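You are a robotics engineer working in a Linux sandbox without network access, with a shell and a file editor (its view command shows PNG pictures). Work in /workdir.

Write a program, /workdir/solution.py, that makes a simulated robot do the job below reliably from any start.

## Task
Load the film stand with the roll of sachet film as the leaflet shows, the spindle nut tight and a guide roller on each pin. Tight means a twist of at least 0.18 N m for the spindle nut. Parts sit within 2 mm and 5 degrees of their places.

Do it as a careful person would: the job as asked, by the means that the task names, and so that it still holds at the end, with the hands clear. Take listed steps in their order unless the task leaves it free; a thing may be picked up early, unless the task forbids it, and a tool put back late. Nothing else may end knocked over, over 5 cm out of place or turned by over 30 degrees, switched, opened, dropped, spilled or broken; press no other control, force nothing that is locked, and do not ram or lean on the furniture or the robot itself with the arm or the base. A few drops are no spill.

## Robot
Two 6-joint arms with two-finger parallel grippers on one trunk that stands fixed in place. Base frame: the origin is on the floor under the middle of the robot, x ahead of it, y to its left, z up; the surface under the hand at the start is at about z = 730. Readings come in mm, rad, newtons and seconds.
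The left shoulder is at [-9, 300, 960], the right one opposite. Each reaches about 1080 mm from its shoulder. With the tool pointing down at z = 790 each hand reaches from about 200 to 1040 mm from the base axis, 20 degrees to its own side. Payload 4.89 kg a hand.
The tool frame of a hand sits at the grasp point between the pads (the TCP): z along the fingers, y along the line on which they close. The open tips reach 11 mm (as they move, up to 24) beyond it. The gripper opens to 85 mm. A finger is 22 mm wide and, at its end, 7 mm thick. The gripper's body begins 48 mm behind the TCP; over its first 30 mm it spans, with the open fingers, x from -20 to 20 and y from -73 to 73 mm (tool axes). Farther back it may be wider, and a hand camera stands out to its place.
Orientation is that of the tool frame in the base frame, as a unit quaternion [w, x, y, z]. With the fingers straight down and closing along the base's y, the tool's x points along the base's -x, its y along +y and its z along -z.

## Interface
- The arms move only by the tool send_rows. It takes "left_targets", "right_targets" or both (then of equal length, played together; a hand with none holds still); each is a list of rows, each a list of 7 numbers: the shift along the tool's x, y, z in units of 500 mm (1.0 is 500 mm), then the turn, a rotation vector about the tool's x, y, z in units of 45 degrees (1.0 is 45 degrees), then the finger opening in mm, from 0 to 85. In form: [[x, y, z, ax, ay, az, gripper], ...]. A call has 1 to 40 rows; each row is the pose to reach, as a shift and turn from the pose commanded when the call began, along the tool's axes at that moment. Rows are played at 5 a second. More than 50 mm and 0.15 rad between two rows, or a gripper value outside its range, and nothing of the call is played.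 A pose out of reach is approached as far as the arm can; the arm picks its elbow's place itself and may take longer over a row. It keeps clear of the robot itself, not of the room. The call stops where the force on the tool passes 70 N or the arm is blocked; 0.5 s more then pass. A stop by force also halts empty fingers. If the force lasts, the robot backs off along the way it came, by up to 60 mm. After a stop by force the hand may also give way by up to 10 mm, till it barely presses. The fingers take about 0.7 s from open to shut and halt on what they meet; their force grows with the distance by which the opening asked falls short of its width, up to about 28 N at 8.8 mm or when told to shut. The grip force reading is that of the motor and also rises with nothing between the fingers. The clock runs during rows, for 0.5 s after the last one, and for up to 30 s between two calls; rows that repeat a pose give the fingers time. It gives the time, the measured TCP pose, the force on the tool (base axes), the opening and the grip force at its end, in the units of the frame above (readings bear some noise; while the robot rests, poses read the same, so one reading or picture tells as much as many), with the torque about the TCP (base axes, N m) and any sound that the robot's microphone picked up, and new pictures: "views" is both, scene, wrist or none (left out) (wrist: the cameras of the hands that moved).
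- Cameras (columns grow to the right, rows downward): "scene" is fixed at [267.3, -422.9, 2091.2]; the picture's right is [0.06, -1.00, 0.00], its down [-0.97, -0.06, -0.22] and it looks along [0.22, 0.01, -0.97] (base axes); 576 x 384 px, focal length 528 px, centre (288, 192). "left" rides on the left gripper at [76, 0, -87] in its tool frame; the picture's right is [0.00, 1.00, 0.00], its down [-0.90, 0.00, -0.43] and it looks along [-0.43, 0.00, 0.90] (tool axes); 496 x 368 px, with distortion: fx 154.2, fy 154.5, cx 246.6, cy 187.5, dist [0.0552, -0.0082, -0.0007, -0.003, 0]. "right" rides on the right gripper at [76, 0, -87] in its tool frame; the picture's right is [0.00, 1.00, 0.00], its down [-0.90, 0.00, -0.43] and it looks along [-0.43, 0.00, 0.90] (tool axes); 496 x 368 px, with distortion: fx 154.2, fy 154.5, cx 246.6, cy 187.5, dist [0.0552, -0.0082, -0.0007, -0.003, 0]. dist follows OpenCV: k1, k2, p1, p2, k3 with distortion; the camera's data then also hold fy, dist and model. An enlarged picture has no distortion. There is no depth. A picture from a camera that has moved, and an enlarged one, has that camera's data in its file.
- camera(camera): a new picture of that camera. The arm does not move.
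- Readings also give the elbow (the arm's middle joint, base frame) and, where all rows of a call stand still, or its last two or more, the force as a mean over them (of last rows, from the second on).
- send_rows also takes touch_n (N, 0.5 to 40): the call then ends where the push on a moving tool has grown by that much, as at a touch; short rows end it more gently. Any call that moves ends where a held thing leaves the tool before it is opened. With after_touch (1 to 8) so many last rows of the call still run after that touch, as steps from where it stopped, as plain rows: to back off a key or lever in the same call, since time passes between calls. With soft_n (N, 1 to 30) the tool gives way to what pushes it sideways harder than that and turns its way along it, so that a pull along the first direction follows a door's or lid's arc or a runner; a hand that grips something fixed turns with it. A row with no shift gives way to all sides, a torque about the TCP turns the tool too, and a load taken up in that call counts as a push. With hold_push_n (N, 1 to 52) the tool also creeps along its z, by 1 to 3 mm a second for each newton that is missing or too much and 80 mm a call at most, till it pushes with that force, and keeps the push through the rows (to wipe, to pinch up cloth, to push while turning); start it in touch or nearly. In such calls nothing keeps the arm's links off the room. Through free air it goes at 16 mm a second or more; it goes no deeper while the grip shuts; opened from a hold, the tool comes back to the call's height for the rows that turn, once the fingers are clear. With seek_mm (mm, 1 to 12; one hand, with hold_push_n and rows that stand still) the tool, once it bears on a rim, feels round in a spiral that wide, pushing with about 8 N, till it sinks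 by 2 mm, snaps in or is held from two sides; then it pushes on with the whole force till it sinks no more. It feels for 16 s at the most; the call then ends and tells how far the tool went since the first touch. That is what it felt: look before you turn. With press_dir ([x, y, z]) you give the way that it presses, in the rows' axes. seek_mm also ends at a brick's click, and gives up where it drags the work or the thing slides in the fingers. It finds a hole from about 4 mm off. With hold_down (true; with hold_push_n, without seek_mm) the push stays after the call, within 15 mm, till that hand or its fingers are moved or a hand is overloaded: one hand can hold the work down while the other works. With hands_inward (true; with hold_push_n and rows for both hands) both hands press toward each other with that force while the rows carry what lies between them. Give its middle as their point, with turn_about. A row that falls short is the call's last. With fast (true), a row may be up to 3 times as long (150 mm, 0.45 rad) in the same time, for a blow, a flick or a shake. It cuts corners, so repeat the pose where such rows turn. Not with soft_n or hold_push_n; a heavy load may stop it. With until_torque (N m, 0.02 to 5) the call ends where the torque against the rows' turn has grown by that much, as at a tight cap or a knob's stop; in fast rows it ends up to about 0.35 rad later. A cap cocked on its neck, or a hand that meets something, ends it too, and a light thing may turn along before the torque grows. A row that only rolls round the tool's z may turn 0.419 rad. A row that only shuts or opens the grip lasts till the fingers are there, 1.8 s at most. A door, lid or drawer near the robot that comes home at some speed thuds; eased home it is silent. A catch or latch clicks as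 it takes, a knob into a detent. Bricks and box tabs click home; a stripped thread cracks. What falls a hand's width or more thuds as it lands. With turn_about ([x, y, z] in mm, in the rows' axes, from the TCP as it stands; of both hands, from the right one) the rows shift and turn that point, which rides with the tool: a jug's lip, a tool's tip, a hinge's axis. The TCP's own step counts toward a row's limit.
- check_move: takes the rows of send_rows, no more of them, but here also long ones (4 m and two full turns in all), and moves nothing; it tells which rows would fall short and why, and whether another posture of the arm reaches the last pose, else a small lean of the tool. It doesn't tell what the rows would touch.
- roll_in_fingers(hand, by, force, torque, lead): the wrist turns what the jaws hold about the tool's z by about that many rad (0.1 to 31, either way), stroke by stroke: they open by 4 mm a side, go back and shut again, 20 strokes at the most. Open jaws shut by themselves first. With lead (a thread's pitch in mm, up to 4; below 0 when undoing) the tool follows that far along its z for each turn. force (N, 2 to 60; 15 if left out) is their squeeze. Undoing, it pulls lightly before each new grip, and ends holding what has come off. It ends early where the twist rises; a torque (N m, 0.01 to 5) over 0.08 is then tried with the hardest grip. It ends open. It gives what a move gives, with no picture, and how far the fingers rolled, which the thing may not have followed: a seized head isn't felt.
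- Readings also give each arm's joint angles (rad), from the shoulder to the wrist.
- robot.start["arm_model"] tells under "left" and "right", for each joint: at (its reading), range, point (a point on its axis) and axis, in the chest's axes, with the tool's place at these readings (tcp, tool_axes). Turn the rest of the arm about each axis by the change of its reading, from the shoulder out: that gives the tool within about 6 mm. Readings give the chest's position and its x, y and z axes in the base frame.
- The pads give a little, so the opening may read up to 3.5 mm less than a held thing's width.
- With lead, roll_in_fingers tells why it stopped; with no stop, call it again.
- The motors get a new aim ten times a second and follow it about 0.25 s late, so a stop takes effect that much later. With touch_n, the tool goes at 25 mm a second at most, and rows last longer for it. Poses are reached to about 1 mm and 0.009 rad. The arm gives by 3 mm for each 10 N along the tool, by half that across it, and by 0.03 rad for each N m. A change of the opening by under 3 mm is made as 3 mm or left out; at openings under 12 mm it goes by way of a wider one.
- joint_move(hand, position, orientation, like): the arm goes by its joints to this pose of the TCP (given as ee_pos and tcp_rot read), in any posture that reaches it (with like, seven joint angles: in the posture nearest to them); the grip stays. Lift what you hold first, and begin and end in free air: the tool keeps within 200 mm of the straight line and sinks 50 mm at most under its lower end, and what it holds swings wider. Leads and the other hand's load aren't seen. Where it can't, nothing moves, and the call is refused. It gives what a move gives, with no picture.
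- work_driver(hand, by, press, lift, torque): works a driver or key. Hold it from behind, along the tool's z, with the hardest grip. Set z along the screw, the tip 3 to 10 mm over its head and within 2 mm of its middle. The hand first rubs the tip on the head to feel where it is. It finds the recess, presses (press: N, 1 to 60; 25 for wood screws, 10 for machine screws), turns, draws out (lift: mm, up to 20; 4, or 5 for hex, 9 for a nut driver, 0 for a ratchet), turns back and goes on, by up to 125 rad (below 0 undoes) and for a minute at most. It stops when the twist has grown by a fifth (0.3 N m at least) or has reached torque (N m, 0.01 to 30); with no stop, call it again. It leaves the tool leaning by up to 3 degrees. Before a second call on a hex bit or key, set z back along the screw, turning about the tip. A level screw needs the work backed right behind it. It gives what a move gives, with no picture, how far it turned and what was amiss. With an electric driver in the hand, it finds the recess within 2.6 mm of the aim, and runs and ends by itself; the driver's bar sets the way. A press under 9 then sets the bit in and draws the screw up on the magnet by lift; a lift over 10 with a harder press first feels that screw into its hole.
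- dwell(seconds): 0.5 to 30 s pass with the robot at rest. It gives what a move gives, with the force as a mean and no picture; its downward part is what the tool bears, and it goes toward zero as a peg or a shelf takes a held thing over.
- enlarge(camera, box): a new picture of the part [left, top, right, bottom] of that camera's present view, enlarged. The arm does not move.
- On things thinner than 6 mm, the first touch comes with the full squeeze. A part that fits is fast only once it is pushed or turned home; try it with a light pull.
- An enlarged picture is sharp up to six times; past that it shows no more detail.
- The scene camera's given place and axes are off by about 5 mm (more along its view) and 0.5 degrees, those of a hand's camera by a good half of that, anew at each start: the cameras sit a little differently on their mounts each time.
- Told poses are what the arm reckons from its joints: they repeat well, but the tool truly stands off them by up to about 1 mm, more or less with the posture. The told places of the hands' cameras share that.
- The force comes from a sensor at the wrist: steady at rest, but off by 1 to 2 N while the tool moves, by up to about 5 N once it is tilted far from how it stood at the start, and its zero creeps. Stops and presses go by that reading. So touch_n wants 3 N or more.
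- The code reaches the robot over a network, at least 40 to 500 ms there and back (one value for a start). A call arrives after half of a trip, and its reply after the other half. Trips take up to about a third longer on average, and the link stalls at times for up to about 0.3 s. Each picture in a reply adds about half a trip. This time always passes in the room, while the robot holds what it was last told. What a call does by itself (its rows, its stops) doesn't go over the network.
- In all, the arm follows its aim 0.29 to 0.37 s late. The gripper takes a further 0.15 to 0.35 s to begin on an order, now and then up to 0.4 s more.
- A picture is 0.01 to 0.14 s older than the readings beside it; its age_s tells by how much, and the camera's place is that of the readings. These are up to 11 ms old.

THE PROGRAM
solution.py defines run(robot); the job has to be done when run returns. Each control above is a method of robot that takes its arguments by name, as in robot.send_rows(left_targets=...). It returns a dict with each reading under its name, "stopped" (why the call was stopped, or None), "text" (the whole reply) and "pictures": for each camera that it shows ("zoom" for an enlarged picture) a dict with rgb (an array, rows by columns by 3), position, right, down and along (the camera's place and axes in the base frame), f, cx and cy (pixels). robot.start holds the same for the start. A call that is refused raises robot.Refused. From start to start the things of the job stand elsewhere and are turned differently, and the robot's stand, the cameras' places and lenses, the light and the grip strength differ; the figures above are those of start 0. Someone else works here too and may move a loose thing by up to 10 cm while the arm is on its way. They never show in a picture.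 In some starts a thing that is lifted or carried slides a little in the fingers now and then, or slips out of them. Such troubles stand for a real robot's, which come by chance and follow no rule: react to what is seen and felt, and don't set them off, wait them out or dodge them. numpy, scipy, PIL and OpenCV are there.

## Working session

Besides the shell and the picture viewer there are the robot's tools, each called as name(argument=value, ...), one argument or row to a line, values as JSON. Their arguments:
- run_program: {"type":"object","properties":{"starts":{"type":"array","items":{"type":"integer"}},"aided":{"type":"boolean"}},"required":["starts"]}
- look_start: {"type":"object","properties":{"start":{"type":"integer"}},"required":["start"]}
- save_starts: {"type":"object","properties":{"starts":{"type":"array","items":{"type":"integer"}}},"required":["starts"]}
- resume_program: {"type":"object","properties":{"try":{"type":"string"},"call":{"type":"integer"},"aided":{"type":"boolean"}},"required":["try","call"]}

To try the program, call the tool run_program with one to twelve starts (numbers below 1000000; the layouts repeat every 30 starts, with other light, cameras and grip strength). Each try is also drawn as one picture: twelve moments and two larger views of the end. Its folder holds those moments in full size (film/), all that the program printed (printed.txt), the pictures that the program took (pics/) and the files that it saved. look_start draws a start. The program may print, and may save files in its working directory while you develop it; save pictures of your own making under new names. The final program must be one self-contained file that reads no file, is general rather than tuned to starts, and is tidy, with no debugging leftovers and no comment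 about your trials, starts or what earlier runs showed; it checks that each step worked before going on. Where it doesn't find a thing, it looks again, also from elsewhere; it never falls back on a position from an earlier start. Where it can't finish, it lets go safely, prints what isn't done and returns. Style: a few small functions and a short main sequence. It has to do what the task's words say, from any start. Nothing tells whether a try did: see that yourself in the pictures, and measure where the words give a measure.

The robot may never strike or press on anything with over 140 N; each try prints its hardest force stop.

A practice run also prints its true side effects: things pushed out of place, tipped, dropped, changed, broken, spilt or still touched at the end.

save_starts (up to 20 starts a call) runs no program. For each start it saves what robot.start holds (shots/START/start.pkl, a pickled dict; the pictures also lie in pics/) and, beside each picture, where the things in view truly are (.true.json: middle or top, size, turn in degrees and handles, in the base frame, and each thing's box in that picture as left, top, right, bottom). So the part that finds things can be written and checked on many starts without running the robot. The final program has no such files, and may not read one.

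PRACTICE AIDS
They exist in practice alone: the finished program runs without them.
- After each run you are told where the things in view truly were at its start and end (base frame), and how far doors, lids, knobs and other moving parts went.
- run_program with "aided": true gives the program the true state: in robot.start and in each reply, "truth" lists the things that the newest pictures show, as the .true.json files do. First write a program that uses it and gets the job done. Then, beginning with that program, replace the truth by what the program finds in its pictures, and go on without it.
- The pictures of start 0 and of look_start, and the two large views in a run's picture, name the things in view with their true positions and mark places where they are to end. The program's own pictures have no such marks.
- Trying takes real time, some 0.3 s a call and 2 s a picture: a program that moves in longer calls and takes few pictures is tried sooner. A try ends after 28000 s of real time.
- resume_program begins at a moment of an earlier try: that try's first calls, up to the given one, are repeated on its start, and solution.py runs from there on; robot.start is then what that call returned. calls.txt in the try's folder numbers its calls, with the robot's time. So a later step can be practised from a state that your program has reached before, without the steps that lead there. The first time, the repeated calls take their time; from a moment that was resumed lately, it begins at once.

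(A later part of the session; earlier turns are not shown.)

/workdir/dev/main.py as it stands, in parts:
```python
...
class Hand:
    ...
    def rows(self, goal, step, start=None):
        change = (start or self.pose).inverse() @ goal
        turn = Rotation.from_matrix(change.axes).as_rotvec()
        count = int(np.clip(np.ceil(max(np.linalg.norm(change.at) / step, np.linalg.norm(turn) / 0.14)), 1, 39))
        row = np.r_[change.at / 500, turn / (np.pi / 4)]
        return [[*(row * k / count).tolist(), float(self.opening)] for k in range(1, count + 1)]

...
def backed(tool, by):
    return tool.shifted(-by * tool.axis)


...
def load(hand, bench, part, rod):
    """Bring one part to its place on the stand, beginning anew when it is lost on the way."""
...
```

run_program(
  starts=[200,201,203,204,208,209,213,218,219,228,232,235],
)

```text
start 200: the program ran to its end; ended at 683 s after 346 calls; force stops 0; side effects: none; picture: runs/030_start200/film.png
truly, at the start (base frame, mm): cork brake ring middle [615.0, 26.0, 744.0], turned -178.0 degrees; flanged hub middle [622.0, -208.0, 750.0], turned -151.0 degrees; film roll middle [508.0, -464.0, 771.0], turned 99.0 degrees; clamping cone middle [661.0, -687.0, 750.0], turned 104.0 degrees; guide roller middle [746.0, -368.0, 771.0], turned 100.0 degrees; guide roller middle [543.0, -92.0, 771.0], turned -109.0 degrees; spindle nut middle [723.0, -509.0, 748.0], turned -80.0 degrees; film stand base middle [635.0, -410.0, 798.0], turned -90.0 degrees; film stand work board middle [625.0, -410.0, 741.0], turned -90.0 degrees
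truly, at the end (base frame, mm): cork brake ring middle [635.0, -375.0, 758.0], turned -178.0 degrees; flanged hub middle [635.0, -375.0, 772.0], turned -147.0 degrees; film roll middle [635.0, -375.0, 797.0], turned 99.0 degrees; clamping cone middle [635.0, -375.0, 827.0], turned 103.0 degrees; guide roller middle [657.0, -482.0, 785.0], turned 100.0 degrees; guide roller middle [609.0, -450.0, 785.0], turned -78.0 degrees; spindle nut middle [635.0, -375.0, 846.0], turned -99.0 degrees; film stand base middle [635.0, -410.0, 798.0], turned -90.0 degrees; film stand work board middle [625.0, -410.0, 741.0], turned -90.0 degrees; kitchen scale tare button middle [564.0, 395.0, 779.0], slid to -0.0 (shut 0.0, open 2.0); kitchen scale middle [650.0, 450.0, 769.0], turned -90.0 degrees
truly, parts that move: kitchen scale tare button slides from 0 (shut) to 2 (open) mm: -0 at the start, -0 to -0 on the way, -0 at the end
The film stand is loaded.

start 201: the program ran to its end; ended at 500 s after 309 calls; force stops 0; side effects: none; picture: runs/030_start201/film.png
truly, at the start (base frame, mm): cork brake ring middle [558.0, -113.0, 744.0], turned -21.0 degrees; flanged hub middle [644.0, -172.0, 750.0], turned 144.0 degrees; film roll middle [701.0, -625.0, 771.0], turned -22.0 degrees; clamping cone middle [667.0, -701.0, 750.0], turned 104.0 degrees; guide roller middle [728.0, -381.0, 771.0], turned -51.0 degrees; guide roller middle [528.0, -317.0, 771.0], turned -174.0 degrees; spindle nut middle [630.0, -635.0, 748.0], turned -74.0 degrees; film stand base middle [635.0, -410.0, 798.0], turned -90.0 degrees; film stand work board middle [625.0, -410.0, 741.0], turned -90.0 degrees
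truly, at the end (base frame, mm): cork brake ring middle [635.0, -375.0, 758.0], turned -19.0 degrees; flanged hub middle [635.0, -375.0, 772.0], turned 147.0 degrees; film roll middle [635.0, -375.0, 797.0], turned -22.0 degrees; clamping cone middle [635.0, -375.0, 827.0], turned 103.0 degrees; guide roller middle [657.0, -482.0, 785.0], turned -52.0 degrees; guide roller middle [609.0, -450.0, 785.0], turned -144.0 degrees; spindle nut middle [635.0, -375.0, 846.0], turned -84.0 degrees; film stand base middle [635.0, -410.0, 798.0], turned -90.0 degrees; film stand work board middle [625.0, -410.0, 741.0], turned -90.0 degrees; kitchen scale tare button middle [564.0, 395.0, 779.0], slid to -0.0 (shut 0.0, open 2.0); kitchen scale middle [650.0, 450.0, 769.0], turned -90.0 degrees
truly, parts that move: kitchen scale tare button slides from 0 (shut) to 2 (open) mm: -0 at the start, -0 to -0 on the way, -0 at the end
The film stand is loaded.

start 203: the program ran to its end; ended at 634 s after 352 calls; force stops 0; side effects: none; picture: runs/030_start203/film.png
truly, at the start (base frame, mm): cork brake ring middle [486.0, 23.0, 744.0], turned 123.0 degrees; flanged hub middle [737.0, -110.0, 750.0], turned -85.0 degrees; film roll middle [535.0, -352.0, 771.0], turned -159.0 degrees; clamping cone middle [728.0, -537.0, 750.0], turned 31.0 degrees; guide roller middle [771.0, -294.0, 771.0], turned -14.0 degrees; guide roller middle [520.0, -269.0, 771.0], turned 50.0 degrees; spindle nut middle [625.0, -525.0, 748.0], turned -113.0 degrees; film stand base middle [635.0, -360.0, 798.0], turned -90.0 degrees; film stand work board middle [625.0, -360.0, 741.0], turned -90.0 degrees
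truly, at the end (base frame, mm): cork brake ring middle [635.0, -325.0, 758.0], turned -173.0 degrees; flanged hub middle [635.0, -325.0, 772.0], turned -82.0 degrees; film roll middle [635.0, -325.0, 797.0], turned -159.0 degrees; clamping cone middle [635.0, -325.0, 827.0], turned 31.0 degrees; guide roller middle [657.0, -432.0, 785.0], turned -13.0 degrees; guide roller middle [609.0, -400.0, 785.0], turned 80.0 degrees; spindle nut middle [635.0, -325.0, 846.0], turned -126.0 degrees; film stand base middle [635.0, -360.0, 798.0], turned -90.0 degrees; film stand work board middle [625.0, -360.0, 741.0], turned -90.0 degrees; kitchen scale tare button middle [564.0, 445.0, 779.0], slid to -0.0 (shut 0.0, open 2.0); kitchen scale middle [650.0, 500.0, 769.0], turned -90.0 degrees
truly, parts that move: kitchen scale tare button slides from 0 (shut) to 2 (open) mm: -0 at the start, -0 to -0 on the way, -0 at the end
The film stand is loaded.

start 204: the program ran to its end; ended at 618 s after 312 calls; force stops 0; side effects: none; picture: runs/030_start204/film.png
truly, at the start (base frame, mm): cork brake ring middle [617.0, -120.0, 744.0], turned 97.0 degrees; flanged hub middle [702.0, -29.0, 750.0], turned -20.0 degrees; film roll middle [733.0, -719.0, 771.0], turned -114.0 degrees; clamping cone middle [671.0, -553.0, 750.0], turned -59.0 degrees; guide roller middle [771.0, -379.0, 771.0], turned 179.0 degrees; guide roller middle [624.0, -4.0, 771.0], turned 93.0 degrees; spindle nut middle [554.0, -274.0, 748.0], turned -34.0 degrees; film stand base middle [685.0, -410.0, 798.0], turned -90.0 degrees; film stand work board middle [675.0, -410.0, 741.0], turned -90.0 degrees
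truly, at the end (base frame, mm): cork brake ring middle [685.0, -375.0, 758.0], turned 102.0 degrees; flanged hub middle [686.0, -375.0, 772.0], turned -20.0 degrees; film roll middle [686.0, -375.0, 797.0], turned -114.0 degrees; clamping cone middle [686.0, -375.0, 827.0], turned -59.0 degrees; guide roller middle [707.0, -482.0, 785.0], turned 179.0 degrees; guide roller middle [659.0, -450.0, 785.0], turned 123.0 degrees; spindle nut middle [685.0, -375.0, 846.0], turned -51.0 degrees; film stand base middle [685.0, -410.0, 798.0], turned -90.0 degrees; film stand work board middle [675.0, -410.0, 741.0], turned -90.0 degrees; kitchen scale tare button middle [614.0, 395.0, 779.0], slid to -0.0 (shut 0.0, open 2.0)
truly, parts that move: kitchen scale tare button slides from 0 (shut) to 2 (open) mm: -0 at the start, -0 to -0 on the way, -0 at the end
The film stand is loaded.

start 208: the program ran to its end; ended at 565 s after 316 calls; force stops 0; side effects: none; picture: runs/030_start208/film.png
truly, at the start (base frame, mm): cork brake ring middle [558.0, -121.0, 744.0], turned 57.0 degrees; flanged hub middle [781.0, -135.0, 750.0], turned -102.0 degrees; film roll middle [555.0, -386.0, 771.0], turned -148.0 degrees; clamping cone middle [566.0, -503.0, 750.0], turned -11.0 degrees; guide roller middle [809.0, -355.0, 771.0], turned -109.0 degrees; guide roller middle [474.0, -292.0, 740.0], turned 90.0 degrees; spindle nut middle [635.0, -769.0, 748.0], turned -54.0 degrees; film stand base middle [685.0, -410.0, 798.0], turned -90.0 degrees; film stand work board middle [675.0, -410.0, 741.0], turned -90.0 degrees
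truly, at the end (base frame, mm): cork brake ring middle [685.0, -374.0, 758.0], turned 56.0 degrees; flanged hub middle [685.0, -375.0, 772.0], turned -101.0 degrees; film roll middle [686.0, -376.0, 797.0], turned -148.0 degrees; clamping cone middle [685.0, -375.0, 827.0], turned -12.0 degrees; guide roller middle [659.0, -450.0, 785.0], turned -80.0 degrees; guide roller middle [707.0, -482.0, 785.0], turned -167.0 degrees; spindle nut middle [685.0, -375.0, 846.0], turned -72.0 degrees; film stand base middle [685.0, -410.0, 798.0], turned -90.0 degrees; film stand work board middle [675.0, -410.0, 741.0], turned -90.0 degrees; kitchen scale tare button middle [614.0, 395.0, 779.0], slid to -0.0 (shut 0.0, open 2.0)
truly, parts that move: kitchen scale tare button slides from 0 (shut) to 2 (open) mm: -0 at the start, -0 to -0 on the way, -0 at the end
The film stand is loaded.

start 209: the program ran to its end; ended at 594 s after 370 calls; force stops 0; side effects: none; picture: runs/030_start209/film.png
truly, at the start (base frame, mm): cork brake ring middle [473.0, -61.0, 744.0], turned 114.0 degrees; flanged hub middle [658.0, -68.0, 750.0], turned 136.0 degrees; film roll middle [609.0, -773.0, 771.0], turned -89.0 degrees; clamping cone middle [467.0, -471.0, 750.0], turned 56.0 degrees; guide roller middle [774.0, -196.0, 771.0], turned -40.0 degrees; guide roller middle [586.0, 17.0, 771.0], turned -56.0 degrees; spindle nut middle [555.0, -480.0, 748.0], turned 5.0 degrees; film stand base middle [635.0, -410.0, 798.0], turned -90.0 degrees; film stand work board middle [625.0, -410.0, 741.0], turned -90.0 degrees
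truly, at the end (base frame, mm): cork brake ring middle [635.0, -375.0, 758.0], turned 122.0 degrees; flanged hub middle [635.0, -375.0, 772.0], turned -101.0 degrees; film roll middle [635.0, -375.0, 797.0], turned -89.0 degrees; clamping cone middle [635.0, -375.0, 827.0], turned 56.0 degrees; guide roller middle [657.0, -482.0, 785.0], turned -40.0 degrees; guide roller middle [609.0, -450.0, 785.0], turned -28.0 degrees; spindle nut middle [635.0, -375.0, 846.0], turned -9.0 degrees; film stand base middle [635.0, -410.0, 798.0], turned -90.0 degrees; film stand work board middle [625.0, -410.0, 741.0], turned -90.0 degrees; kitchen scale tare button middle [564.0, 395.0, 779.0], slid to -0.0 (shut 0.0, open 2.0); kitchen scale middle [650.0, 450.0, 769.0], turned -90.0 degrees
truly, parts that move: kitchen scale tare button slides from 0 (shut) to 2 (open) mm: -0 at the start, -0 to -0 on the way, -0 at the end
The film stand is loaded.

start 213: the program ran to its end; ended at 575 s after 312 calls; force stops 0; side effects: none; picture: runs/030_start213/film.png
truly, at the start (base frame, mm): cork brake ring middle [604.0, -546.0, 744.0], turned 56.0 degrees; flanged hub middle [658.0, -33.0, 750.0], turned -147.0 degrees; film roll middle [485.0, -629.0, 771.0], turned -137.0 degrees; clamping cone middle [543.0, -455.0, 750.0], turned -76.0 degrees; guide roller middle [761.0, -325.0, 771.0], turned 128.0 degrees; guide roller middle [417.0, -244.0, 740.0], turned 91.0 degrees; spindle nut middle [480.0, -443.0, 748.0], turned -71.0 degrees; film stand base middle [635.0, -410.0, 798.0], turned -90.0 degrees; film stand work board middle [625.0, -410.0, 741.0], turned -90.0 degrees
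truly, at the end (base frame, mm): cork brake ring middle [635.0, -375.0, 758.0], turned 56.0 degrees; flanged hub middle [635.0, -375.0, 772.0], turned -146.0 degrees; film roll middle [636.0, -375.0, 797.0], turned -137.0 degrees; clamping cone middle [635.0, -375.0, 827.0], turned -77.0 degrees; guide roller middle [657.0, -482.0, 785.0], turned 128.0 degrees; guide roller middle [609.0, -450.0, 785.0], turned 34.0 degrees; spindle nut middle [635.0, -375.0, 846.0], turned -85.0 degrees; film stand base middle [635.0, -410.0, 798.0], turned -90.0 degrees; film stand work board middle [625.0, -410.0, 741.0], turned -90.0 degrees; kitchen scale tare button middle [564.0, 395.0, 779.0], slid to -0.0 (shut 0.0, open 2.0); kitchen scale middle [650.0, 450.0, 769.0], turned -90.0 degrees
truly, parts that move: kitchen scale tare button slides from 0 (shut) to 2 (open) mm: -0 at the start, -0 to -0 on the way, -0 at the end
The film stand is loaded.

start 218: the program ran to its end; ended at 625 s after 370 calls; force stops 0; side effects: none; picture: runs/030_start218/film.png
truly, at the start (base frame, mm): cork brake ring middle [457.0, -396.0, 741.0], turned -154.0 degrees; flanged hub middle [600.0, -150.0, 750.0], turned 150.0 degrees; film roll middle [535.0, -362.0, 771.0], turned -66.0 degrees; clamping cone middle [583.0, -759.0, 750.0], turned 60.0 degrees; guide roller middle [742.0, -161.0, 771.0], turned 6.0 degrees; guide roller middle [569.0, -17.0, 771.0], turned 41.0 degrees; spindle nut middle [493.0, -606.0, 748.0], turned 41.0 degrees; film stand base middle [635.0, -410.0, 798.0], turned -90.0 degrees; film stand work board middle [625.0, -410.0, 741.0], turned -90.0 degrees
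truly, at the end (base frame, mm): cork brake ring middle [635.0, -375.0, 758.0], turned -149.0 degrees; flanged hub middle [635.0, -375.0, 772.0], turned 145.0 degrees; film roll middle [635.0, -375.0, 797.0], turned -66.0 degrees; clamping cone middle [635.0, -375.0, 827.0], turned 60.0 degrees; guide roller middle [656.0, -482.0, 785.0], turned 7.0 degrees; guide roller middle [609.0, -450.0, 785.0], turned 70.0 degrees; spindle nut middle [635.0, -375.0, 846.0], turned 19.0 degrees; film stand base middle [635.0, -410.0, 798.0], turned -90.0 degrees; film stand work board middle [625.0, -410.0, 741.0], turned -90.0 degrees; kitchen scale tare button middle [564.0, 395.0, 779.0], slid to -0.0 (shut 0.0, open 2.0); kitchen scale middle [650.0, 450.0, 769.0], turned -90.0 degrees
truly, parts that move: kitchen scale tare button slides from 0 (shut) to 2 (open) mm: -0 at the start, -0 to -0 on the way, -0 at the end
The film stand is loaded.

start 219: the program ran to its end; ended at 794 s after 460 calls; force stops 0; side effects: none; picture: runs/030_start219/film.png
truly, at the start (base frame, mm): cork brake ring middle [543.0, -257.0, 744.0], turned 111.0 degrees; flanged hub middle [753.0, -362.0, 750.0], turned 1.0 degrees; film roll middle [532.0, -499.0, 771.0], turned -101.0 degrees; clamping cone middle [641.0, -647.0, 750.0], turned 100.0 degrees; guide roller middle [657.0, -36.0, 771.0], turned 39.0 degrees; guide roller middle [432.0, -223.0, 740.0], turned -91.0 degrees; spindle nut middle [523.0, -658.0, 748.0], turned 178.0 degrees
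truly, at the end (base frame, mm): cork brake ring middle [635.0, -375.0, 758.0], turned 99.0 degrees; flanged hub middle [635.0, -375.0, 772.0], turned 10.0 degrees; film roll middle [636.0, -375.0, 797.0], turned -105.0 degrees; clamping cone middle [635.0, -375.0, 827.0], turned 100.0 degrees; guide roller middle [657.0, -482.0, 785.0], turned 34.0 degrees; guide roller middle [609.0, -450.0, 785.0], turned -100.0 degrees; spindle nut middle [635.0, -375.0, 846.0], turned 125.0 degrees; film stand base middle [635.0, -410.0, 798.0], turned -90.0 degrees; film stand work board middle [625.0, -410.0, 741.0], turned -90.0 degrees; kitchen scale tare button middle [564.0, 395.0, 779.0], slid to -0.0 (shut 0.0, open 2.0); kitchen scale middle [650.0, 450.0, 769.0], turned -90.0 degrees
truly, parts that move: kitchen scale tare button slides from 0 (shut) to 2 (open) mm: -0 at the start, -0 to -0 on the way, -0 at the end
The film stand is loaded.

start 228: the program ran to its end; ended at 649 s after 396 calls; force stops 0; side effects: none; picture: runs/030_start228/film.png
truly, at the start (base frame, mm): cork brake ring middle [460.0, -460.0, 742.0], turned 75.0 degrees; flanged hub middle [722.0, -112.0, 750.0], turned 162.0 degrees; film roll middle [544.0, -735.0, 771.0], turned 33.0 degrees; clamping cone middle [543.0, -390.0, 750.0], turned -72.0 degrees; guide roller middle [761.0, -181.0, 771.0], turned 14.0 degrees; guide roller middle [490.0, -7.0, 771.0], turned 144.0 degrees; spindle nut middle [599.0, -550.0, 748.0], turned -50.0 degrees; film stand base middle [635.0, -410.0, 798.0], turned -90.0 degrees; film stand work board middle [625.0, -410.0, 741.0], turned -90.0 degrees
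truly, at the end (base frame, mm): cork brake ring middle [635.0, -375.0, 758.0], turned 81.0 degrees; flanged hub middle [635.0, -375.0, 772.0], turned 159.0 degrees; film roll middle [636.0, -375.0, 797.0], turned 34.0 degrees; clamping cone middle [635.0, -375.0, 827.0], turned -78.0 degrees; guide roller middle [657.0, -482.0, 785.0], turned 109.0 degrees; guide roller middle [609.0, -450.0, 785.0], turned 37.0 degrees; spindle nut middle [635.0, -375.0, 846.0], turned -67.0 degrees; film stand base middle [635.0, -410.0, 798.0], turned -90.0 degrees; film stand work board middle [625.0, -410.0, 741.0], turned -90.0 degrees; kitchen scale tare button middle [564.0, 395.0, 779.0], slid to -0.0 (shut 0.0, open 2.0); kitchen scale middle [650.0, 450.0, 769.0], turned -90.0 degrees
truly, parts that move: kitchen scale tare button slides from 0 (shut) to 2 (open) mm: -0 at the start, -0 to -0 on the way, -0 at the end
The film stand is loaded.

start 232: the program ran to its end; ended at 535 s after 336 calls; force stops 0; side effects: none; picture: runs/030_start232/film.png
truly, at the start (base frame, mm): cork brake ring middle [553.0, -413.0, 744.0], turned 2.0 degrees; flanged hub middle [745.0, -253.0, 750.0], turned 122.0 degrees; film roll middle [537.0, -591.0, 771.0], turned -168.0 degrees; clamping cone middle [752.0, -555.0, 750.0], turned 16.0 degrees; guide roller middle [693.0, -16.0, 771.0], turned -21.0 degrees; guide roller middle [557.0, -223.0, 771.0], turned -83.0 degrees; spindle nut middle [456.0, -464.0, 742.0], turned -65.0 degrees; film stand base middle [635.0, -360.0, 798.0], turned -90.0 degrees; film stand work board middle [625.0, -360.0, 741.0], turned -90.0 degrees
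truly, at the end (base frame, mm): cork brake ring middle [635.0, -325.0, 758.0], turned 4.0 degrees; flanged hub middle [636.0, -325.0, 772.0], turned 124.0 degrees; film roll middle [636.0, -325.0, 797.0], turned -168.0 degrees; clamping cone middle [636.0, -325.0, 827.0], turned 15.0 degrees; guide roller middle [609.0, -400.0, 785.0], turned 15.0 degrees; guide roller middle [657.0, -432.0, 785.0], turned -83.0 degrees; spindle nut middle [635.0, -325.0, 846.0], turned -77.0 degrees; film stand base middle [635.0, -360.0, 798.0], turned -90.0 degrees; film stand work board middle [625.0, -360.0, 741.0], turned -90.0 degrees; kitchen scale tare button middle [564.0, 445.0, 779.0], slid to -0.0 (shut 0.0, open 2.0); kitchen scale middle [650.0, 500.0, 769.0], turned -90.0 degrees
truly, parts that move: kitchen scale tare button slides from 0 (shut) to 2 (open) mm: -0 at the start, -0 to -0 on the way, -0 at the end
The film stand is loaded.

start 235: the program ran to its end; ended at 551 s after 308 calls; force stops 0; side effects: none; picture: runs/030_start235/film.png
truly, at the start (base frame, mm): cork brake ring middle [594.0, -670.0, 744.0], turned 99.0 degrees; flanged hub middle [783.0, -350.0, 750.0], turned -163.0 degrees; film roll middle [500.0, -653.0, 768.0], turned -167.0 degrees; clamping cone middle [653.0, -850.0, 750.0], turned -55.0 degrees; guide roller middle [766.0, -214.0, 771.0], turned 23.0 degrees; guide roller middle [607.0, -213.0, 771.0], turned -172.0 degrees; spindle nut middle [811.0, -608.0, 748.0], turned 81.0 degrees; kitchen scale tare button middle [614.0, 295.0, 779.0], slid to -0.0 (shut 0.0, open 2.0)
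truly, at the end (base frame, mm): cork brake ring middle [685.0, -475.0, 758.0], turned 103.0 degrees; flanged hub middle [685.0, -475.0, 772.0], turned -168.0 degrees; film roll middle [685.0, -475.0, 797.0], turned -167.0 degrees; clamping cone middle [685.0, -475.0, 827.0], turned -56.0 degrees; guide roller middle [659.0, -550.0, 785.0], turned 54.0 degrees; guide roller middle [707.0, -582.0, 785.0], turned -173.0 degrees; spindle nut middle [685.0, -475.0, 846.0], turned 66.0 degrees; film stand base middle [685.0, -510.0, 798.0], turned -90.0 degrees; film stand work board middle [675.0, -510.0, 741.0], turned -90.0 degrees; kitchen scale tare button middle [614.0, 295.0, 779.0], slid to -0.0 (shut 0.0, open 2.0); kitchen scale middle [700.0, 350.0, 769.0], turned -90.0 degrees
truly, parts that move: kitchen scale tare button slides from 0 (shut) to 2 (open) mm: -0 at the start, -0 to -0 on the way, -0 at the end
The film stand is loaded.
```

```bash
cd /workdir && python3 dev/sum.py 030
```

```text
200 | T(the fingers did not close on the brake ring as they should@73), ring z0.7, hub z0.4, roll z1., cone z0.2, nut z8.4, tight, roller z2.1, roller z1.7, 683s
201 | ring z0.2, hub z0.1, roll z0.4, cone z-0.2, nut z8.3, tight, roller z1.2, roller z1., 500s
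203 | thud, T(a move was stopped: stopped in row 9 (right hand): the held @70), ring z0.3, hub z0.4, roll z0.8, cone z0.1, nut z8.5, tight, roller z1.1, roller slid2 z0.8, 634s
204 | ring z0.7, hub z0.4, roll z1.2, cone z-0.4, nut z8.5, tight, roller z2.4, roller z2., 617s
208 | ring z0., hub slid5 z0.2, roll z0.5, cone z-0.1, nut z8.3, tight, roller z1.1, roller z1.4, 565s
209 | ring x2 z0.2, thud, T(a move was stopped: stopped in row 15 (right hand): the held@109), hub z0.2, roll z0.4, cone z-0.1, nut z8.2, tight, roller z1.9, roller z0.8, 594s
213 | ring z0.3, hub z0.2, roll z0.5, cone z0.1, nut z8.3, tight, roller z0.8, roller z1., 575s
218 | T(a pose was out of reach@48), T(a pose was out of reach@68), ring z0.4, hub z0.2, roll z0.5, cone z0.2, nut z8.5, tight, roller z1.6, roller z1.2, 625s
219 | T(a move was stopped: stopped in row 6 (right hand): the held @60), ring z0.2, hub z0.2, T(a move was stopped: stopped in row 6 (right hand): the held @191), roll z0.6, cone z0.1, thud, T(a move was stopped: stopped in row 9 (right hand): the held @330), T(the spindle nut is no longer where it was seen@348), nut z8.4, tight, roller slid3 z1., thud, T(a move was stopped: stopped in row 12 (right hand): the held@732), roller z1.3, 794s
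228 | ring z0.4, hub z0.3, roll z0.6, cone z-0.1, nut z8.2, tight, thud, T(a move was stopped: stopped in row 6 (right hand): the held @503), thud, T(a move was stopped: stopped in row 6 (right hand): the held @536), roller z1.5, roller z1., 649s
232 | ring z0.5, hub z0.4, roll z1., cone z-0.2, nut z8.4, tight, roller z1.5, roller z1.6, 535s
235 | ring z0.2, hub z0.3, roll z0.9, cone z-0.4, nut z8.2, tight, roller z1.5, roller z1.3, 551s
```

View /workdir/runs/030_start219/film.png

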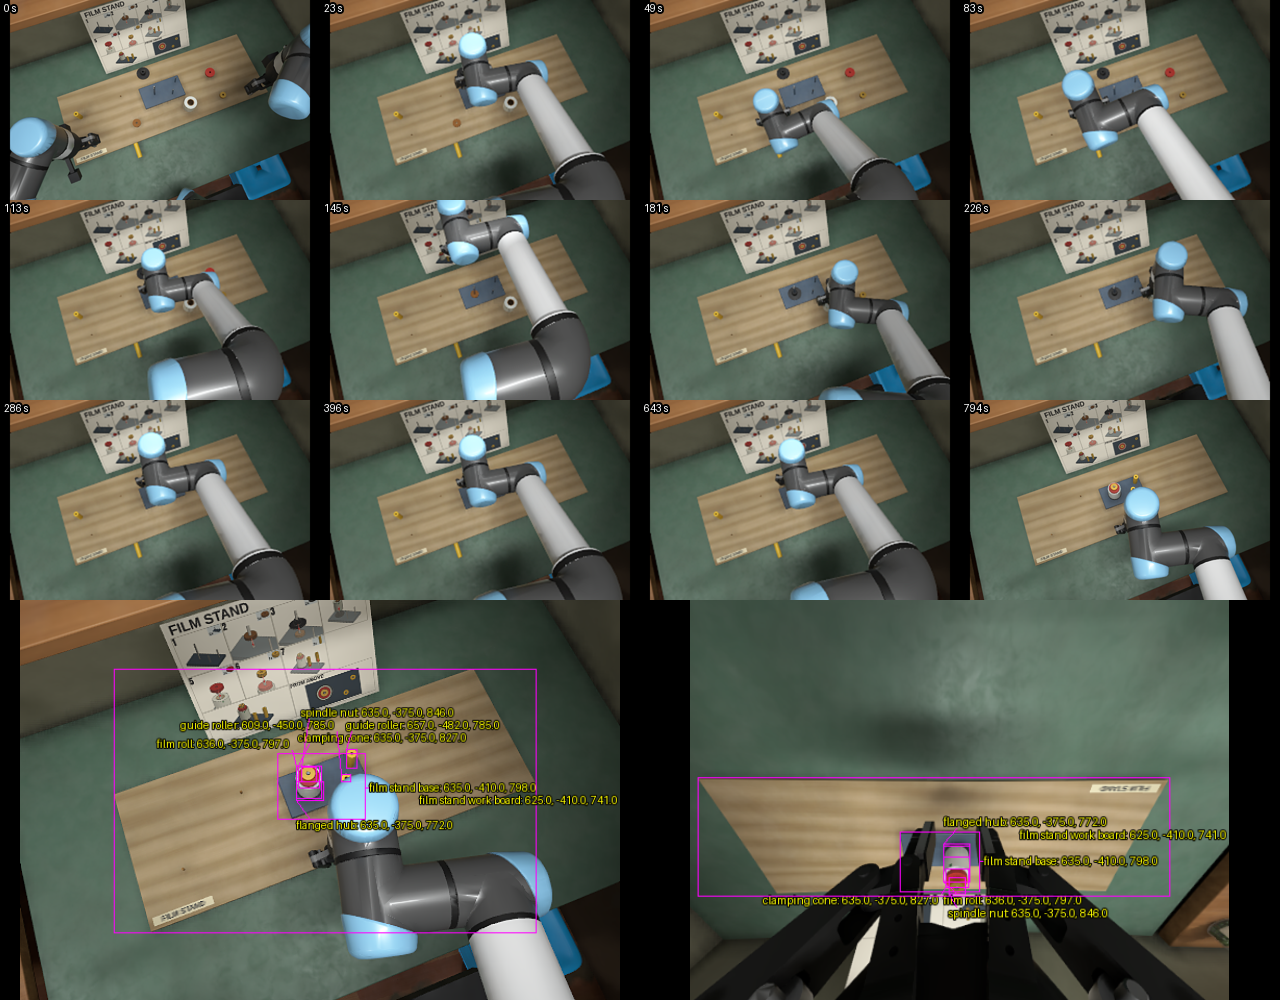

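```bash
cd /workdir && head -40 runs/030_start200/log.txt | cut -c1-260; echo ======; head -40 runs/030_start218/log.txt | cut -c1-260
```

```text
[   34]       ! [ 633.9 -375.6  879.7] F [ 0.6 -0.3  1.7] ['stopped in row 8 (right hand): the force..']
[   38] stand [ 634.4 -375.5  753.4] yaw -0.19 fix [ 1.8 -3.5 -0.3]
[   43]    survey#1 roller 1.00 [ 748 -368  770] t0; nut 0.99 [ 723 -510  747] t0; roll 0.97 [ 506 -466  770] t0; hub 0.95 [ 623 -208  750] t0; cone 0.84 [ 663 -677  754] t42
[   50]    survey#2 roller 0.99 [ 746 -371  770] t0; hub 0.96 [ 622 -209  750] t0; ring 0.95 [616  25 743] t0
[   56]    survey#3 roller 0.99 [543 -93 770] t0; hub 0.97 [ 622 -210  750] t0; ring 0.95 [615  25 743] t0
[   56]    fit#4 brake ring [614.4  25.2 746.5] tilt 4.1 agr 0.85 d [-1.   0.2  3.1]
[   56] grasp brake ring [614.4  25.2 743.4] tilt 0.0 tool z [-0.0, 0.0, -1.0] y [0.0, 1.0, 0.0] lean 0 held [ 0. -0. 21.] open 52.0 room 47.9 head 1.5
[   64]    fit#5 brake ring [614.2  25.4 743.9] tilt 0.5 agr 0.80 d [-0.3  0.2  0.5]
[   73] TROUBLE in pick : the fingers did not close on the brake ring as they should
[   81]    fit#6 brake ring None 
[   81]    fit#7 brake ring None 
[   81]    fit#8 brake ring None 
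[   81]    fit#9 brake ring None 
[   81]    fit#10 brake ring None 
[   81]    fit#11 brake ring None 
[   81] on rod brake ring None
[   93]    survey#12 ring 0.99 [637 -43 743] t0; roller 0.99 [543 -93 770] t0; hub 0.97 [ 622 -210  750] t0
[   93]    fit#13 brake ring None 
[   99]    survey#14 ring 0.98 [637 -43 743] t0; hub 0.97 [ 622 -209  750] t0
[   99]    fit#15 brake ring [636.2 -42.5 747.1] tilt 4.9 agr 0.79 d [-1.1  0.   3.7]
[   99] grasp brake ring [636.2 -42.5 743.4] tilt 0.0 tool z [0.0, 0.0, -1.0] y [0.0, 1.0, 0.0] lean 0 held [ 0.  0. 21.] open 52.0 room 57.3 head 1.5
[  107]    fit#16 brake ring [636.2 -42.2 744.1] tilt 0.5 agr 0.84 d [0.  0.3 0.7]
[  116] picked gap 35.9 force 23.8
[  116]    mount plan (0, np.float64(71.0))
[  127]    fit#17 brake ring [ 635.  -376.   884.9] tilt 0.9 agr 0.70 d [ 0.4 -0.2  0.1]
[  127]    held [-0.4 -0.2 20.9] axis [0.013, -0.009, -1.0] change [-0.4 -0.2 -0.1]
[  130]    fit#18 brake ring [ 633.7 -375.5  864.1] tilt 0.3 agr 0.71 d [-0.  0.  0.]
[  130]    held [-0.4 -0.2 20.9] axis [0.012, -0.008, -1.0] change [ 0.  0. -0.]
[  130]    mount plan (0, np.float64(71.0))
[  148]    fit#19 brake ring [ 634.5 -375.3  758.1] tilt 1.3 agr 0.67 d [0.1 0.2 0.7]
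[  148] on rod brake ring [0.1 0.2 0.7] tilt 1.3
[  153]    survey#20 roller 1.03 [ 747 -370  770] t0; hub 0.99 [ 622 -208  750] t0; roller 0.95 [543 -92 770] t0; roll 0.57 [481 -60 770] t0
[  153]    fit#21 flanged hub [ 621.6 -208.6  750.1] tilt 0.2 agr 0.82 d [-0.2 -0.2  0.2]
[  153]    fit#22 flanged hub None 
[  153] grasp flanged hub [ 621.6 -208.6  749.9] tilt 0.0 tool z [0.0, 0.0, -1.0] y [0.0, 1.0, 0.0] lean 0 held [ 0.   0.  19.6] open 40.6 room 49.2 head 5.5
[  161]    fit#23 flanged hub [ 621.3 -208.4  750.2] tilt 0.1 agr 0.65 d [-0.3  0.1  0.3]
[  161]    fit#24 flanged hub None 
[  170] picked gap 24.4 force 23.6
[  170]    mount plan (0, np.float64(75.0))
[  179]    fit#25 flanged hub [ 633.8 -375.4  890.8] tilt 0.3 agr 0.63 d [-0.6 -0.2  0.3]
======
[   27]       ! [ 633.9 -375.4  879.4] F [-0.2  0.3  1. ] ['stopped in row 9 (right hand): the force..']
[   30] stand [ 634.6 -375.   753.1] yaw -0.11 fix [-0.8 -0.4 -2.9]
[   35]    survey#1 nut 1.02 [ 493 -606  747] t0; roller 1.02 [ 743 -160  770] t0; roll 0.99 [ 535 -361  770] t0; ring 0.96 [ 457 -396  743] t0; hub 0.91 [ 592 -181  769] t90
[   40]    survey#2 nut 1.00 [ 493 -606  747] t0; roll 0.98 [ 537 -360  770] t0; ring 0.94 [ 457 -396  743] t0; hub 0.93 [ 601 -149  750] t0
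[   40]    fit#3 brake ring [ 456.6 -396.1  740.3] tilt 23.0 agr 0.92 d [-0.1  0.1 -2.8]
[   40] grasp brake ring [ 456.6 -396.1  740.3] tilt 23.0 tool z [0.39, -0.0, -0.92] y [0.0, 1.0, -0.0] lean 0 held [-0. -0. 21.] open 52.0 room 43.1 head 0.9
[   46]    fit#4 brake ring [ 456.6 -395.8  740.7] tilt 23.6 agr 0.83 d [0.1 0.3 0.4]
[   48] TROUBLE in pick : a pose was out of reach
[   54]    fit#5 brake ring None 
[   54]    fit#6 brake ring None 
[   54]    fit#7 brake ring None 
[   54]    fit#8 brake ring None 
[   54]    fit#9 brake ring None 
[   54]    fit#10 brake ring None 
[   54] on rod brake ring None
[   60]    survey#11 nut 0.98 [ 493 -606  747] t0; roll 0.96 [ 537 -360  770] t0; ring 0.93 [ 457 -396  743] t0; hub 0.93 [ 601 -149  750] t0
[   60]    fit#12 brake ring [ 456.6 -395.8  740.4] tilt 22.8 agr 0.92 d [-0.   0.1 -2.7]
[   60] grasp brake ring [ 456.6 -395.8  740.4] tilt 22.8 tool z [0.39, 0.0, -0.92] y [-0.24, 0.97, -0.1] lean 0 held [-0.  0. 21.] open 52.0 room 50.5 head 1.2
[   67]    fit#13 brake ring [ 456.7 -395.9  740.4] tilt 23.7 agr 0.82 d [ 0.1 -0.   0.1]
[   68] TROUBLE in pick : a pose was out of reach
[   74]    fit#14 brake ring None 
[   74]    fit#15 brake ring None 
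[   74]    fit#16 brake ring None 
[   74]    fit#17 brake ring None 
[   74]    fit#18 brake ring None 
[   74]    fit#19 brake ring None 
[   74] on rod brake ring None
[   80]    survey#20 nut 1.00 [ 493 -606  747] t0; roll 0.96 [ 538 -360  770] t0; ring 0.94 [ 457 -396  743] t0; hub 0.92 [ 601 -150  750] t0
[   80]    fit#21 brake ring [ 456.8 -396.1  740.3] tilt 22.9 agr 0.92 d [-0.3  0.1 -2.8]
[   80] grasp brake ring [ 456.8 -396.1  740.3] tilt 22.9 tool z [0.39, -0.0, -0.92] y [0.24, 0.97, 0.1] lean 0 held [ 0.  0. 21.] open 52.0 room 36.4 head 0.9
[   86]    fit#22 brake ring [ 457.  -395.9  740.6] tilt 23.7 agr 0.86 d [0.2 0.2 0.2]
[   94] picked gap 35.6 force 25.3
[   94]    mount plan (0, np.float64(71.0))
[  102]    fit#23 brake ring [ 634.7 -375.2  884.8] tilt 0.4 agr 0.77 d [0.1 0.1 0. ]
[  102]    held [-0.1  0.1 21. ] axis [-0.008, -0.001, -1.0] change [-0.1  0.1 -0. ]
[  104]    fit#24 brake ring [ 634.6 -375.1  863.1] tilt 0.3 agr 0.69 d [ 0. -0. -0.]
[  104]    held [-0.2  0.1 21. ] axis [-0.007, -0.002, -1.0] change [-0. -0.  0.]
[  104]    mount plan (0, np.float64(71.0))
[  119]    fit#25 brake ring [ 634.7 -375.3  757.5] tilt 0.5 agr 0.72 d [ 0.1 -0.3  0.4]
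[  119] on rod brake ring [ 0.1 -0.3  0.4] tilt 0.5
```

```bash
cd /workdir && for s in 203 209 219 228; do echo == $s; grep -B4 -A1 "held thing\|: the held" runs/030_start$s/log.txt | grep -v "TROUBLE\|mount plan" | cut -c1-330; done
```

```text
== 203
[   48] grasp brake ring [485.5  22.9 744.2] tilt 0.0 tool z [-0.0, -0.0, -1.0] y [0.87, 0.5, -0.0] lean 0 held [-0.  0. 21.] open 52.0 room 15.2 head 1.5
[   55]    fit#5 brake ring [485.7  23.1 744.7] tilt 0.3 agr 0.85 d [0.2 0.3 0.5]
[   63] picked gap 35.9 force 22.5
[   70]       ! [ 554.1 -137.9  944.7] F [0.7 0.5 0.4] ['heard: thud', 'stopped in row 9 (right hand): the held thing left the tool; the commanded pose is now the measured one']
[   73]    fit#6 brake ring None 
== 209
[   95]    fit#14 flanged hub [657.4 -67.6 749.7] tilt 0.1 agr 0.71 d [-0.7  0.2  0.2]
[   95]    fit#15 flanged hub None 
[  102] picked gap 24.4 force 22.6
[  109]       ! [ 637.7 -347.2  945.1] F [-0.4  0.3 -0.3] ['heard: thud', 'stopped in row 15 (right hand): the held thing left the tool; the commanded pose is now the measured one']
[  111]    fit#16 flanged hub None 
== 219
[   42] grasp brake ring [ 542.7 -257.5  744. ] tilt 0.0 tool z [-0.0, 0.0, -1.0] y [0.0, 1.0, 0.0] lean 0 held [-0.  0. 21.] open 52.0 room 66.7 head 1.5
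[   49]    fit#4 brake ring [ 543.2 -257.4  744.3] tilt 0.2 agr 0.92 d [0.5 0.2 0.3]
[   57] picked gap 36.0 force 22.7
[   60]       ! [ 543.3 -257.8  885.7] F [-0.1 -0.2  0.3] ['stopped in row 6 (right hand): the held thing left the tool; the commanded pose is now the measured one']
[   65]    fit#5 brake ring None 
--
[  174] grasp film roll [ 531.9 -499.5  771. ] tilt 0.0 tool z [0.0, 0.0, -1.0] y [0.0, 1.0, 0.0] lean 0 held [ 0. -0. 24.] open 70.0 room 55.1 head 34.0
[  181]    fit#28 film roll [ 531.9 -499.7  771.6] tilt 0.1 agr 0.81 d [ 0.  -0.2  0.6]
[  189] picked gap 52.8 force 22.9
[  191]       ! [ 532.1 -500.   912.6] F [ 0.3 -0.3  0.2] ['stopped in row 6 (right hand): the held thing left the tool; the commanded pose is now the measured one']
[  196]    fit#29 film roll None 
--
[  315]    fit#53 spindle nut [ 522.7 -658.5  749.2] tilt 0.0 agr 0.86 d [-1.5 -0.1  1.2]
[  315]    fit#54 spindle nut [ 521.6 -658.5  754.4] tilt 171.9 agr 0.44 d [-1.2  0.1  5.2]
[  324] picked gap 28.0 force 23.4
[  330]       ! [ 579.8 -517.2  945.1] F [ 0.  -0.4  0.7] ['heard: thud', 'stopped in row 9 (right hand): the held thing left the tool; the commanded pose is now the measured one']
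[  333]    fit#55 spindle nut None 
--
[  712] grasp guide roller [657.3 -36.6 771. ] tilt 0.0 tool z [-0.0, 0.0, -1.0] y [0.0, 1.0, 0.0] lean 0 held [-0.  -0.  29.8] open 36.0 room 81.8 head 36.0
[  718]    fit#87 guide roller [657.1 -36.5 771.6] tilt 0.1 agr 0.89 d [-0.2  0.1  0.6]
[  726] picked gap 19.9 force 23.1
[  732]       ! [ 656.9 -264.6  944.7] F [0.  1.1 1.1] ['heard: thud', 'stopped in row 12 (right hand): the held thing left the tool; the commanded pose is now the measured one']
[  736]    fit#88 guide roller None 
== 228
[  487] grasp guide roller [ 759.9 -180.4  769.7] tilt 0.0 tool z [-0.0, -0.0, -1.0] y [-0.0, 1.0, -0.0] lean 0 held [-0.   0.  29.8] open 36.0 room 48.3 head 36.0
[  492]    fit#45 guide roller [ 759.3 -180.4  770.6] tilt 0.2 agr 0.87 d [-0.5 -0.1  0.9]
[  499] picked gap 19.5 force 23.3
[  503]       ! [ 705.3 -277.4  944.7] F [-0.1 -1.1  0.6] ['heard: thud', 'stopped in row 6 (right hand): the held thing left the tool; the commanded pose is now the measured one']
[  506]    fit#46 guide roller None 
--
[  519] grasp guide roller [488.6  -6.8 769.7] tilt 0.0 tool z [0.0, -0.0, -1.0] y [0.0, 1.0, -0.0] lean 0 held [ 0.   0.  29.8] open 36.0 room 69.8 head 36.0
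[  525]    fit#53 guide roller [488.6  -6.9 770. ] tilt 0.1 agr 0.84 d [-0.  -0.1  0.3]
[  532] picked gap 19.5 force 23.7
[  536]       ! [ 518.7 -118.3  945.1] F [ 0.   0.2 -0.1] ['heard: thud', 'stopped in row 6 (right hand): the held thing left the tool; the commanded pose is now the measured one']
[  540]    fit#54 guide roller None 
```

```bash
cd /workdir && ls runs/030_start218 | grep -v "^bf_\|^ov_\|^sp_"; sed -n 28,62p runs/030_start218/calls.txt | cut -c1-200; cat dev/resume_tail.py
```

```text
calls.txt
film
film.png
log.txt
pics
printed.txt
solution.py
28 32.2 s check_move
29 33.8 s send_rows
30 35.0 s send_rows
31 35.1 s enlarge
32 36.8 s check_move
33 36.9 s check_move
34 38.7 s send_rows
35 39.9 s send_rows
36 40.1 s enlarge
37 41.1 s enlarge
38 41.6 s check_move
39 41.8 s check_move
40 43.6 s send_rows
41 46.2 s send_rows
42 46.4 s enlarge
43 47.5 s send_rows
44 50.0 s send_rows
45 50.2 s check_move
46 52.5 s send_rows
47 53.7 s send_rows
48 54.0 s enlarge
49 54.3 s enlarge
50 54.7 s enlarge
51 55.0 s enlarge
52 55.3 s enlarge
53 55.7 s enlarge
54 56.0 s check_move
55 57.1 s send_rows
56 57.3 s check_move
57 59.1 s send_rows
58 60.3 s send_rows
59 60.5 s enlarge
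60 61.6 s enlarge
61 62.2 s check_move
62 62.3 s check_move

# dev only: go on from a moment of an earlier try
def run(robot):
    hand=Hand(robot,"right");_S['hand']=hand
    hand.fix=np.r_[RES['fix']]
    bench=Bench(Pose(*RES['stand']))
    for part,rod in STEPS[:RES['k']]: bench.fixed.append((part,bench.seat(part,rod)))
    hand.opening=hand.gap
    part,rod=STEPS[RES['k']]
    try:
        find_on_rod(hand,bench,part,rod);load(hand,bench,part,rod);print('ok')
    except Trouble as t: print(t)
```

```bash
cd /workdir && cat dev/main.py > solution.py && cat >> solution.py <<'EOF'

def run(robot):
    hand=Hand(robot,"right")
    print(robot.start['text'])
    hand.opening=52
    p=hand.pose
    goal=backed(p,-10)
    print(robot.check_move(right_targets=hand.rows(goal,40))['text'])
    print(robot.check_move(right_targets=hand.rows(backed(p,-45),4))['text'])
    r=robot.send_rows(right_targets=hand.rows(goal,40)*2);print(r['text'])
    r=robot.send_rows(right_targets=hand.rows(backed(p,-40),4));print(r['text'])
EOF
```

```text
(no output)
```

resume_program(
  try="030_start218",
  call=41,
)

```text
start 218: the program ran to its end; ended at 51 s after 5 calls; force stops 0; side effects: none; picture: runs/031_start218/film.png
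truly, at the start (base frame, mm): cork brake ring middle [457.0, -396.0, 741.0], turned -154.0 degrees; flanged hub middle [600.0, -150.0, 750.0], turned 150.0 degrees; film roll middle [535.0, -362.0, 771.0], turned -66.0 degrees; clamping cone middle [583.0, -759.0, 750.0], turned 60.0 degrees; guide roller middle [742.0, -161.0, 771.0], turned 6.0 degrees; guide roller middle [569.0, -17.0, 771.0], turned 41.0 degrees; spindle nut middle [493.0, -606.0, 748.0], turned 41.0 degrees; film stand base middle [635.0, -410.0, 798.0], turned -90.0 degrees; film stand work board middle [625.0, -410.0, 741.0], turned -90.0 degrees
truly, at the end (base frame, mm): cork brake ring middle [457.0, -396.0, 741.0], turned -154.0 degrees; flanged hub middle [600.0, -150.0, 750.0], turned 150.0 degrees; film roll middle [535.0, -362.0, 771.0], turned -66.0 degrees; clamping cone middle [583.0, -759.0, 750.0], turned 60.0 degrees; guide roller middle [742.0, -161.0, 771.0], turned 6.0 degrees; guide roller middle [569.0, -17.0, 771.0], turned 41.0 degrees; spindle nut middle [493.0, -606.0, 748.0], turned 41.0 degrees; film stand work board middle [625.0, -410.0, 741.0], turned -90.0 degrees; film stand base middle [635.0, -410.0, 798.0], turned -90.0 degrees; kitchen scale tare button middle [564.0, 395.0, 779.0], slid to -0.0 (shut 0.0, open 2.0); kitchen scale middle [650.0, 450.0, 769.0], turned -90.0 degrees; film stand leaflet middle [901.0, -452.0, 863.0], turned -89.0 degrees
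truly, parts that move: kitchen scale tare button slides from 0 (shut) to 2 (open) mm: -0 at the start, -0 to -0 on the way, -0 at the end
t: 46.2
left_ee_pos: [399.3, 349.7, 1099.3]
left_tcp_rot: [0.0, 0.001, 1.0, 0.0]
left_wrist_force: [0.3, 0.1, -0.3]
left_moment: [-0.02, 0.03, -0.01]
left_finger_gap: 85.2
left_grip_force: 0.1
left_joint angles: [-0.194, -0.419, 0.0, 2.007, 1.59, 1.571, -0.194]
left_elbow: [-108.2, 379.8, 1348.0]
right_ee_pos: [431.1, -396.0, 803.2]
right_tcp_rot: [0.198, 0.0, 0.98, -0.002]
right_wrist_force: [0.1, -1.3, -0.1]
right_moment: [0.14, -0.04, 0.07]
right_finger_gap: 52.0
right_grip_force: 0.0
right_joint angles: [-0.414, 0.202, 0.0, 2.773, 3.346, 1.415, -0.386]
right_elbow: [140.9, -447.9, 1375.8]
right joints allow a turn about the tool's z of: [0.0, -2.618]
chest position: [-0.1, 0.1, 960.0]
chest axes: [[1.0, 0.0, 0.0], [0.0, 1.0, 0.0], [0.0, 0.0, 1.0]]
every row is in reach
every row is in reach
t: 48.0
left_ee_pos: [399.2, 349.7, 1099.3]
left_tcp_rot: [0.001, 0.001, 1.0, 0.0]
left_wrist_force: [0.2, 0.7, -0.2]
left_moment: [-0.1, 0.03, 0.01]
left_finger_gap: 85.2
left_grip_force: 0.0
left_joint angles: [-0.194, -0.419, 0.0, 2.007, 1.59, 1.571, -0.194]
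left_elbow: [-108.2, 379.8, 1348.0]
right_ee_pos: [434.9, -395.2, 793.6]
right_tcp_rot: [0.198, 0.0, 0.98, -0.002]
right_wrist_force: [-0.4, -1.3, -0.1]
right_moment: [0.16, -0.1, 0.07]
right_finger_gap: 52.0
right_grip_force: 0.0
right_joint angles: [-0.405, 0.269, 0.0, 2.766, 3.405, 1.419, -0.377]
right_elbow: [165.9, -458.1, 1370.1]
right joints allow a turn about the tool's z of: [3.316, -2.618]
chest position: [-0.2, 0.2, 960.0]
chest axes: [[1.0, 0.0, 0.0001], [0.0, 1.0, -0.0001], [-0.0001, 0.0001, 1.0]]
t: 50.8
left_ee_pos: [399.3, 349.7, 1099.3]
left_tcp_rot: [0.001, 0.001, 1.0, 0.0]
left_wrist_force: [0.2, 0.4, -0.4]
left_moment: [-0.07, 0.03, 0.01]
left_finger_gap: 85.2
left_grip_force: 0.0
left_joint angles: [-0.194, -0.419, 0.0, 2.007, 1.59, 1.571, -0.194]
left_elbow: [-108.2, 379.8, 1348.0]
right_ee_pos: [451.0, -395.8, 757.3]
right_tcp_rot: [0.198, 0.0, 0.98, -0.002]
right_wrist_force: [-0.3, -1.2, 0.0]
right_moment: [0.15, -0.09, 0.07]
right_finger_gap: 52.0
right_grip_force: 0.1
right_joint angles: [-0.384, 0.492, 0.0, 2.721, 3.588, 1.426, -0.358]
right_elbow: [249.1, -489.0, 1334.0]
right joints allow a turn about the tool's z of: [3.316, -2.618]
chest position: [-0.1, 0.1, 960.0]
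chest axes: [[1.0, 0.0, 0.0], [0.0, 1.0, 0.0], [0.0, 0.0, 1.0]]
```

```bash
cd /workdir && cat dev/main.py > solution.py && cat >> solution.py <<'EOF'

def run(robot):
    print(robot.start['text'])
    print({k:v for k,v in robot.start.items() if k not in ('text','pictures')})
EOF
python3 - <<'EOF'
import pickle,glob
s=pickle.load(open(glob.glob('/workdir/shots/1000/start.pkl')[0],'rb'))
print(s['arm_model']['right'])
EOF
```

```text
{'at': [-0.56776, -0.24557, 0.0, 1.95198, 1.70414, 1.57115, -0.56392], 'range': [[-2.96706, 2.96706], [-1.65806, 1.95477], [0.0, 0.0], [0.03491, 2.86234], [-1.15192, 4.76475], [-2.96706, 2.96706], [-3.05433, 3.05433]], 'point': [[60.0, -420.0, 0.0], [134.2, -303.6, 0.0], [134.2, -303.6, 0.0], [-23.4, -358.5, 412.2], [304.1, -567.4, 359.3], [372.4, -460.3, 359.3], [456.5, -514.0, 259.0]], 'axis': [[0.0, 0.0, 1.0], [0.5377, 0.8432, 0.0], [0.0, 0.0, 0.0], [0.5377, 0.8432, 0.0], [-0.5377, -0.8432, 0.0], [-0.8432, 0.5377, 0.0023], [-0.0021, 0.0009, -1.0]], 'slides': [False, False, False, False, False, False, False], 'tcp': [456.2, -513.8, 117.0], 'tool_axes': [[-1.0, 0.0037, 0.0021], [0.0037, 1.0, 0.0009], [-0.0021, 0.0009, -1.0]]}
```

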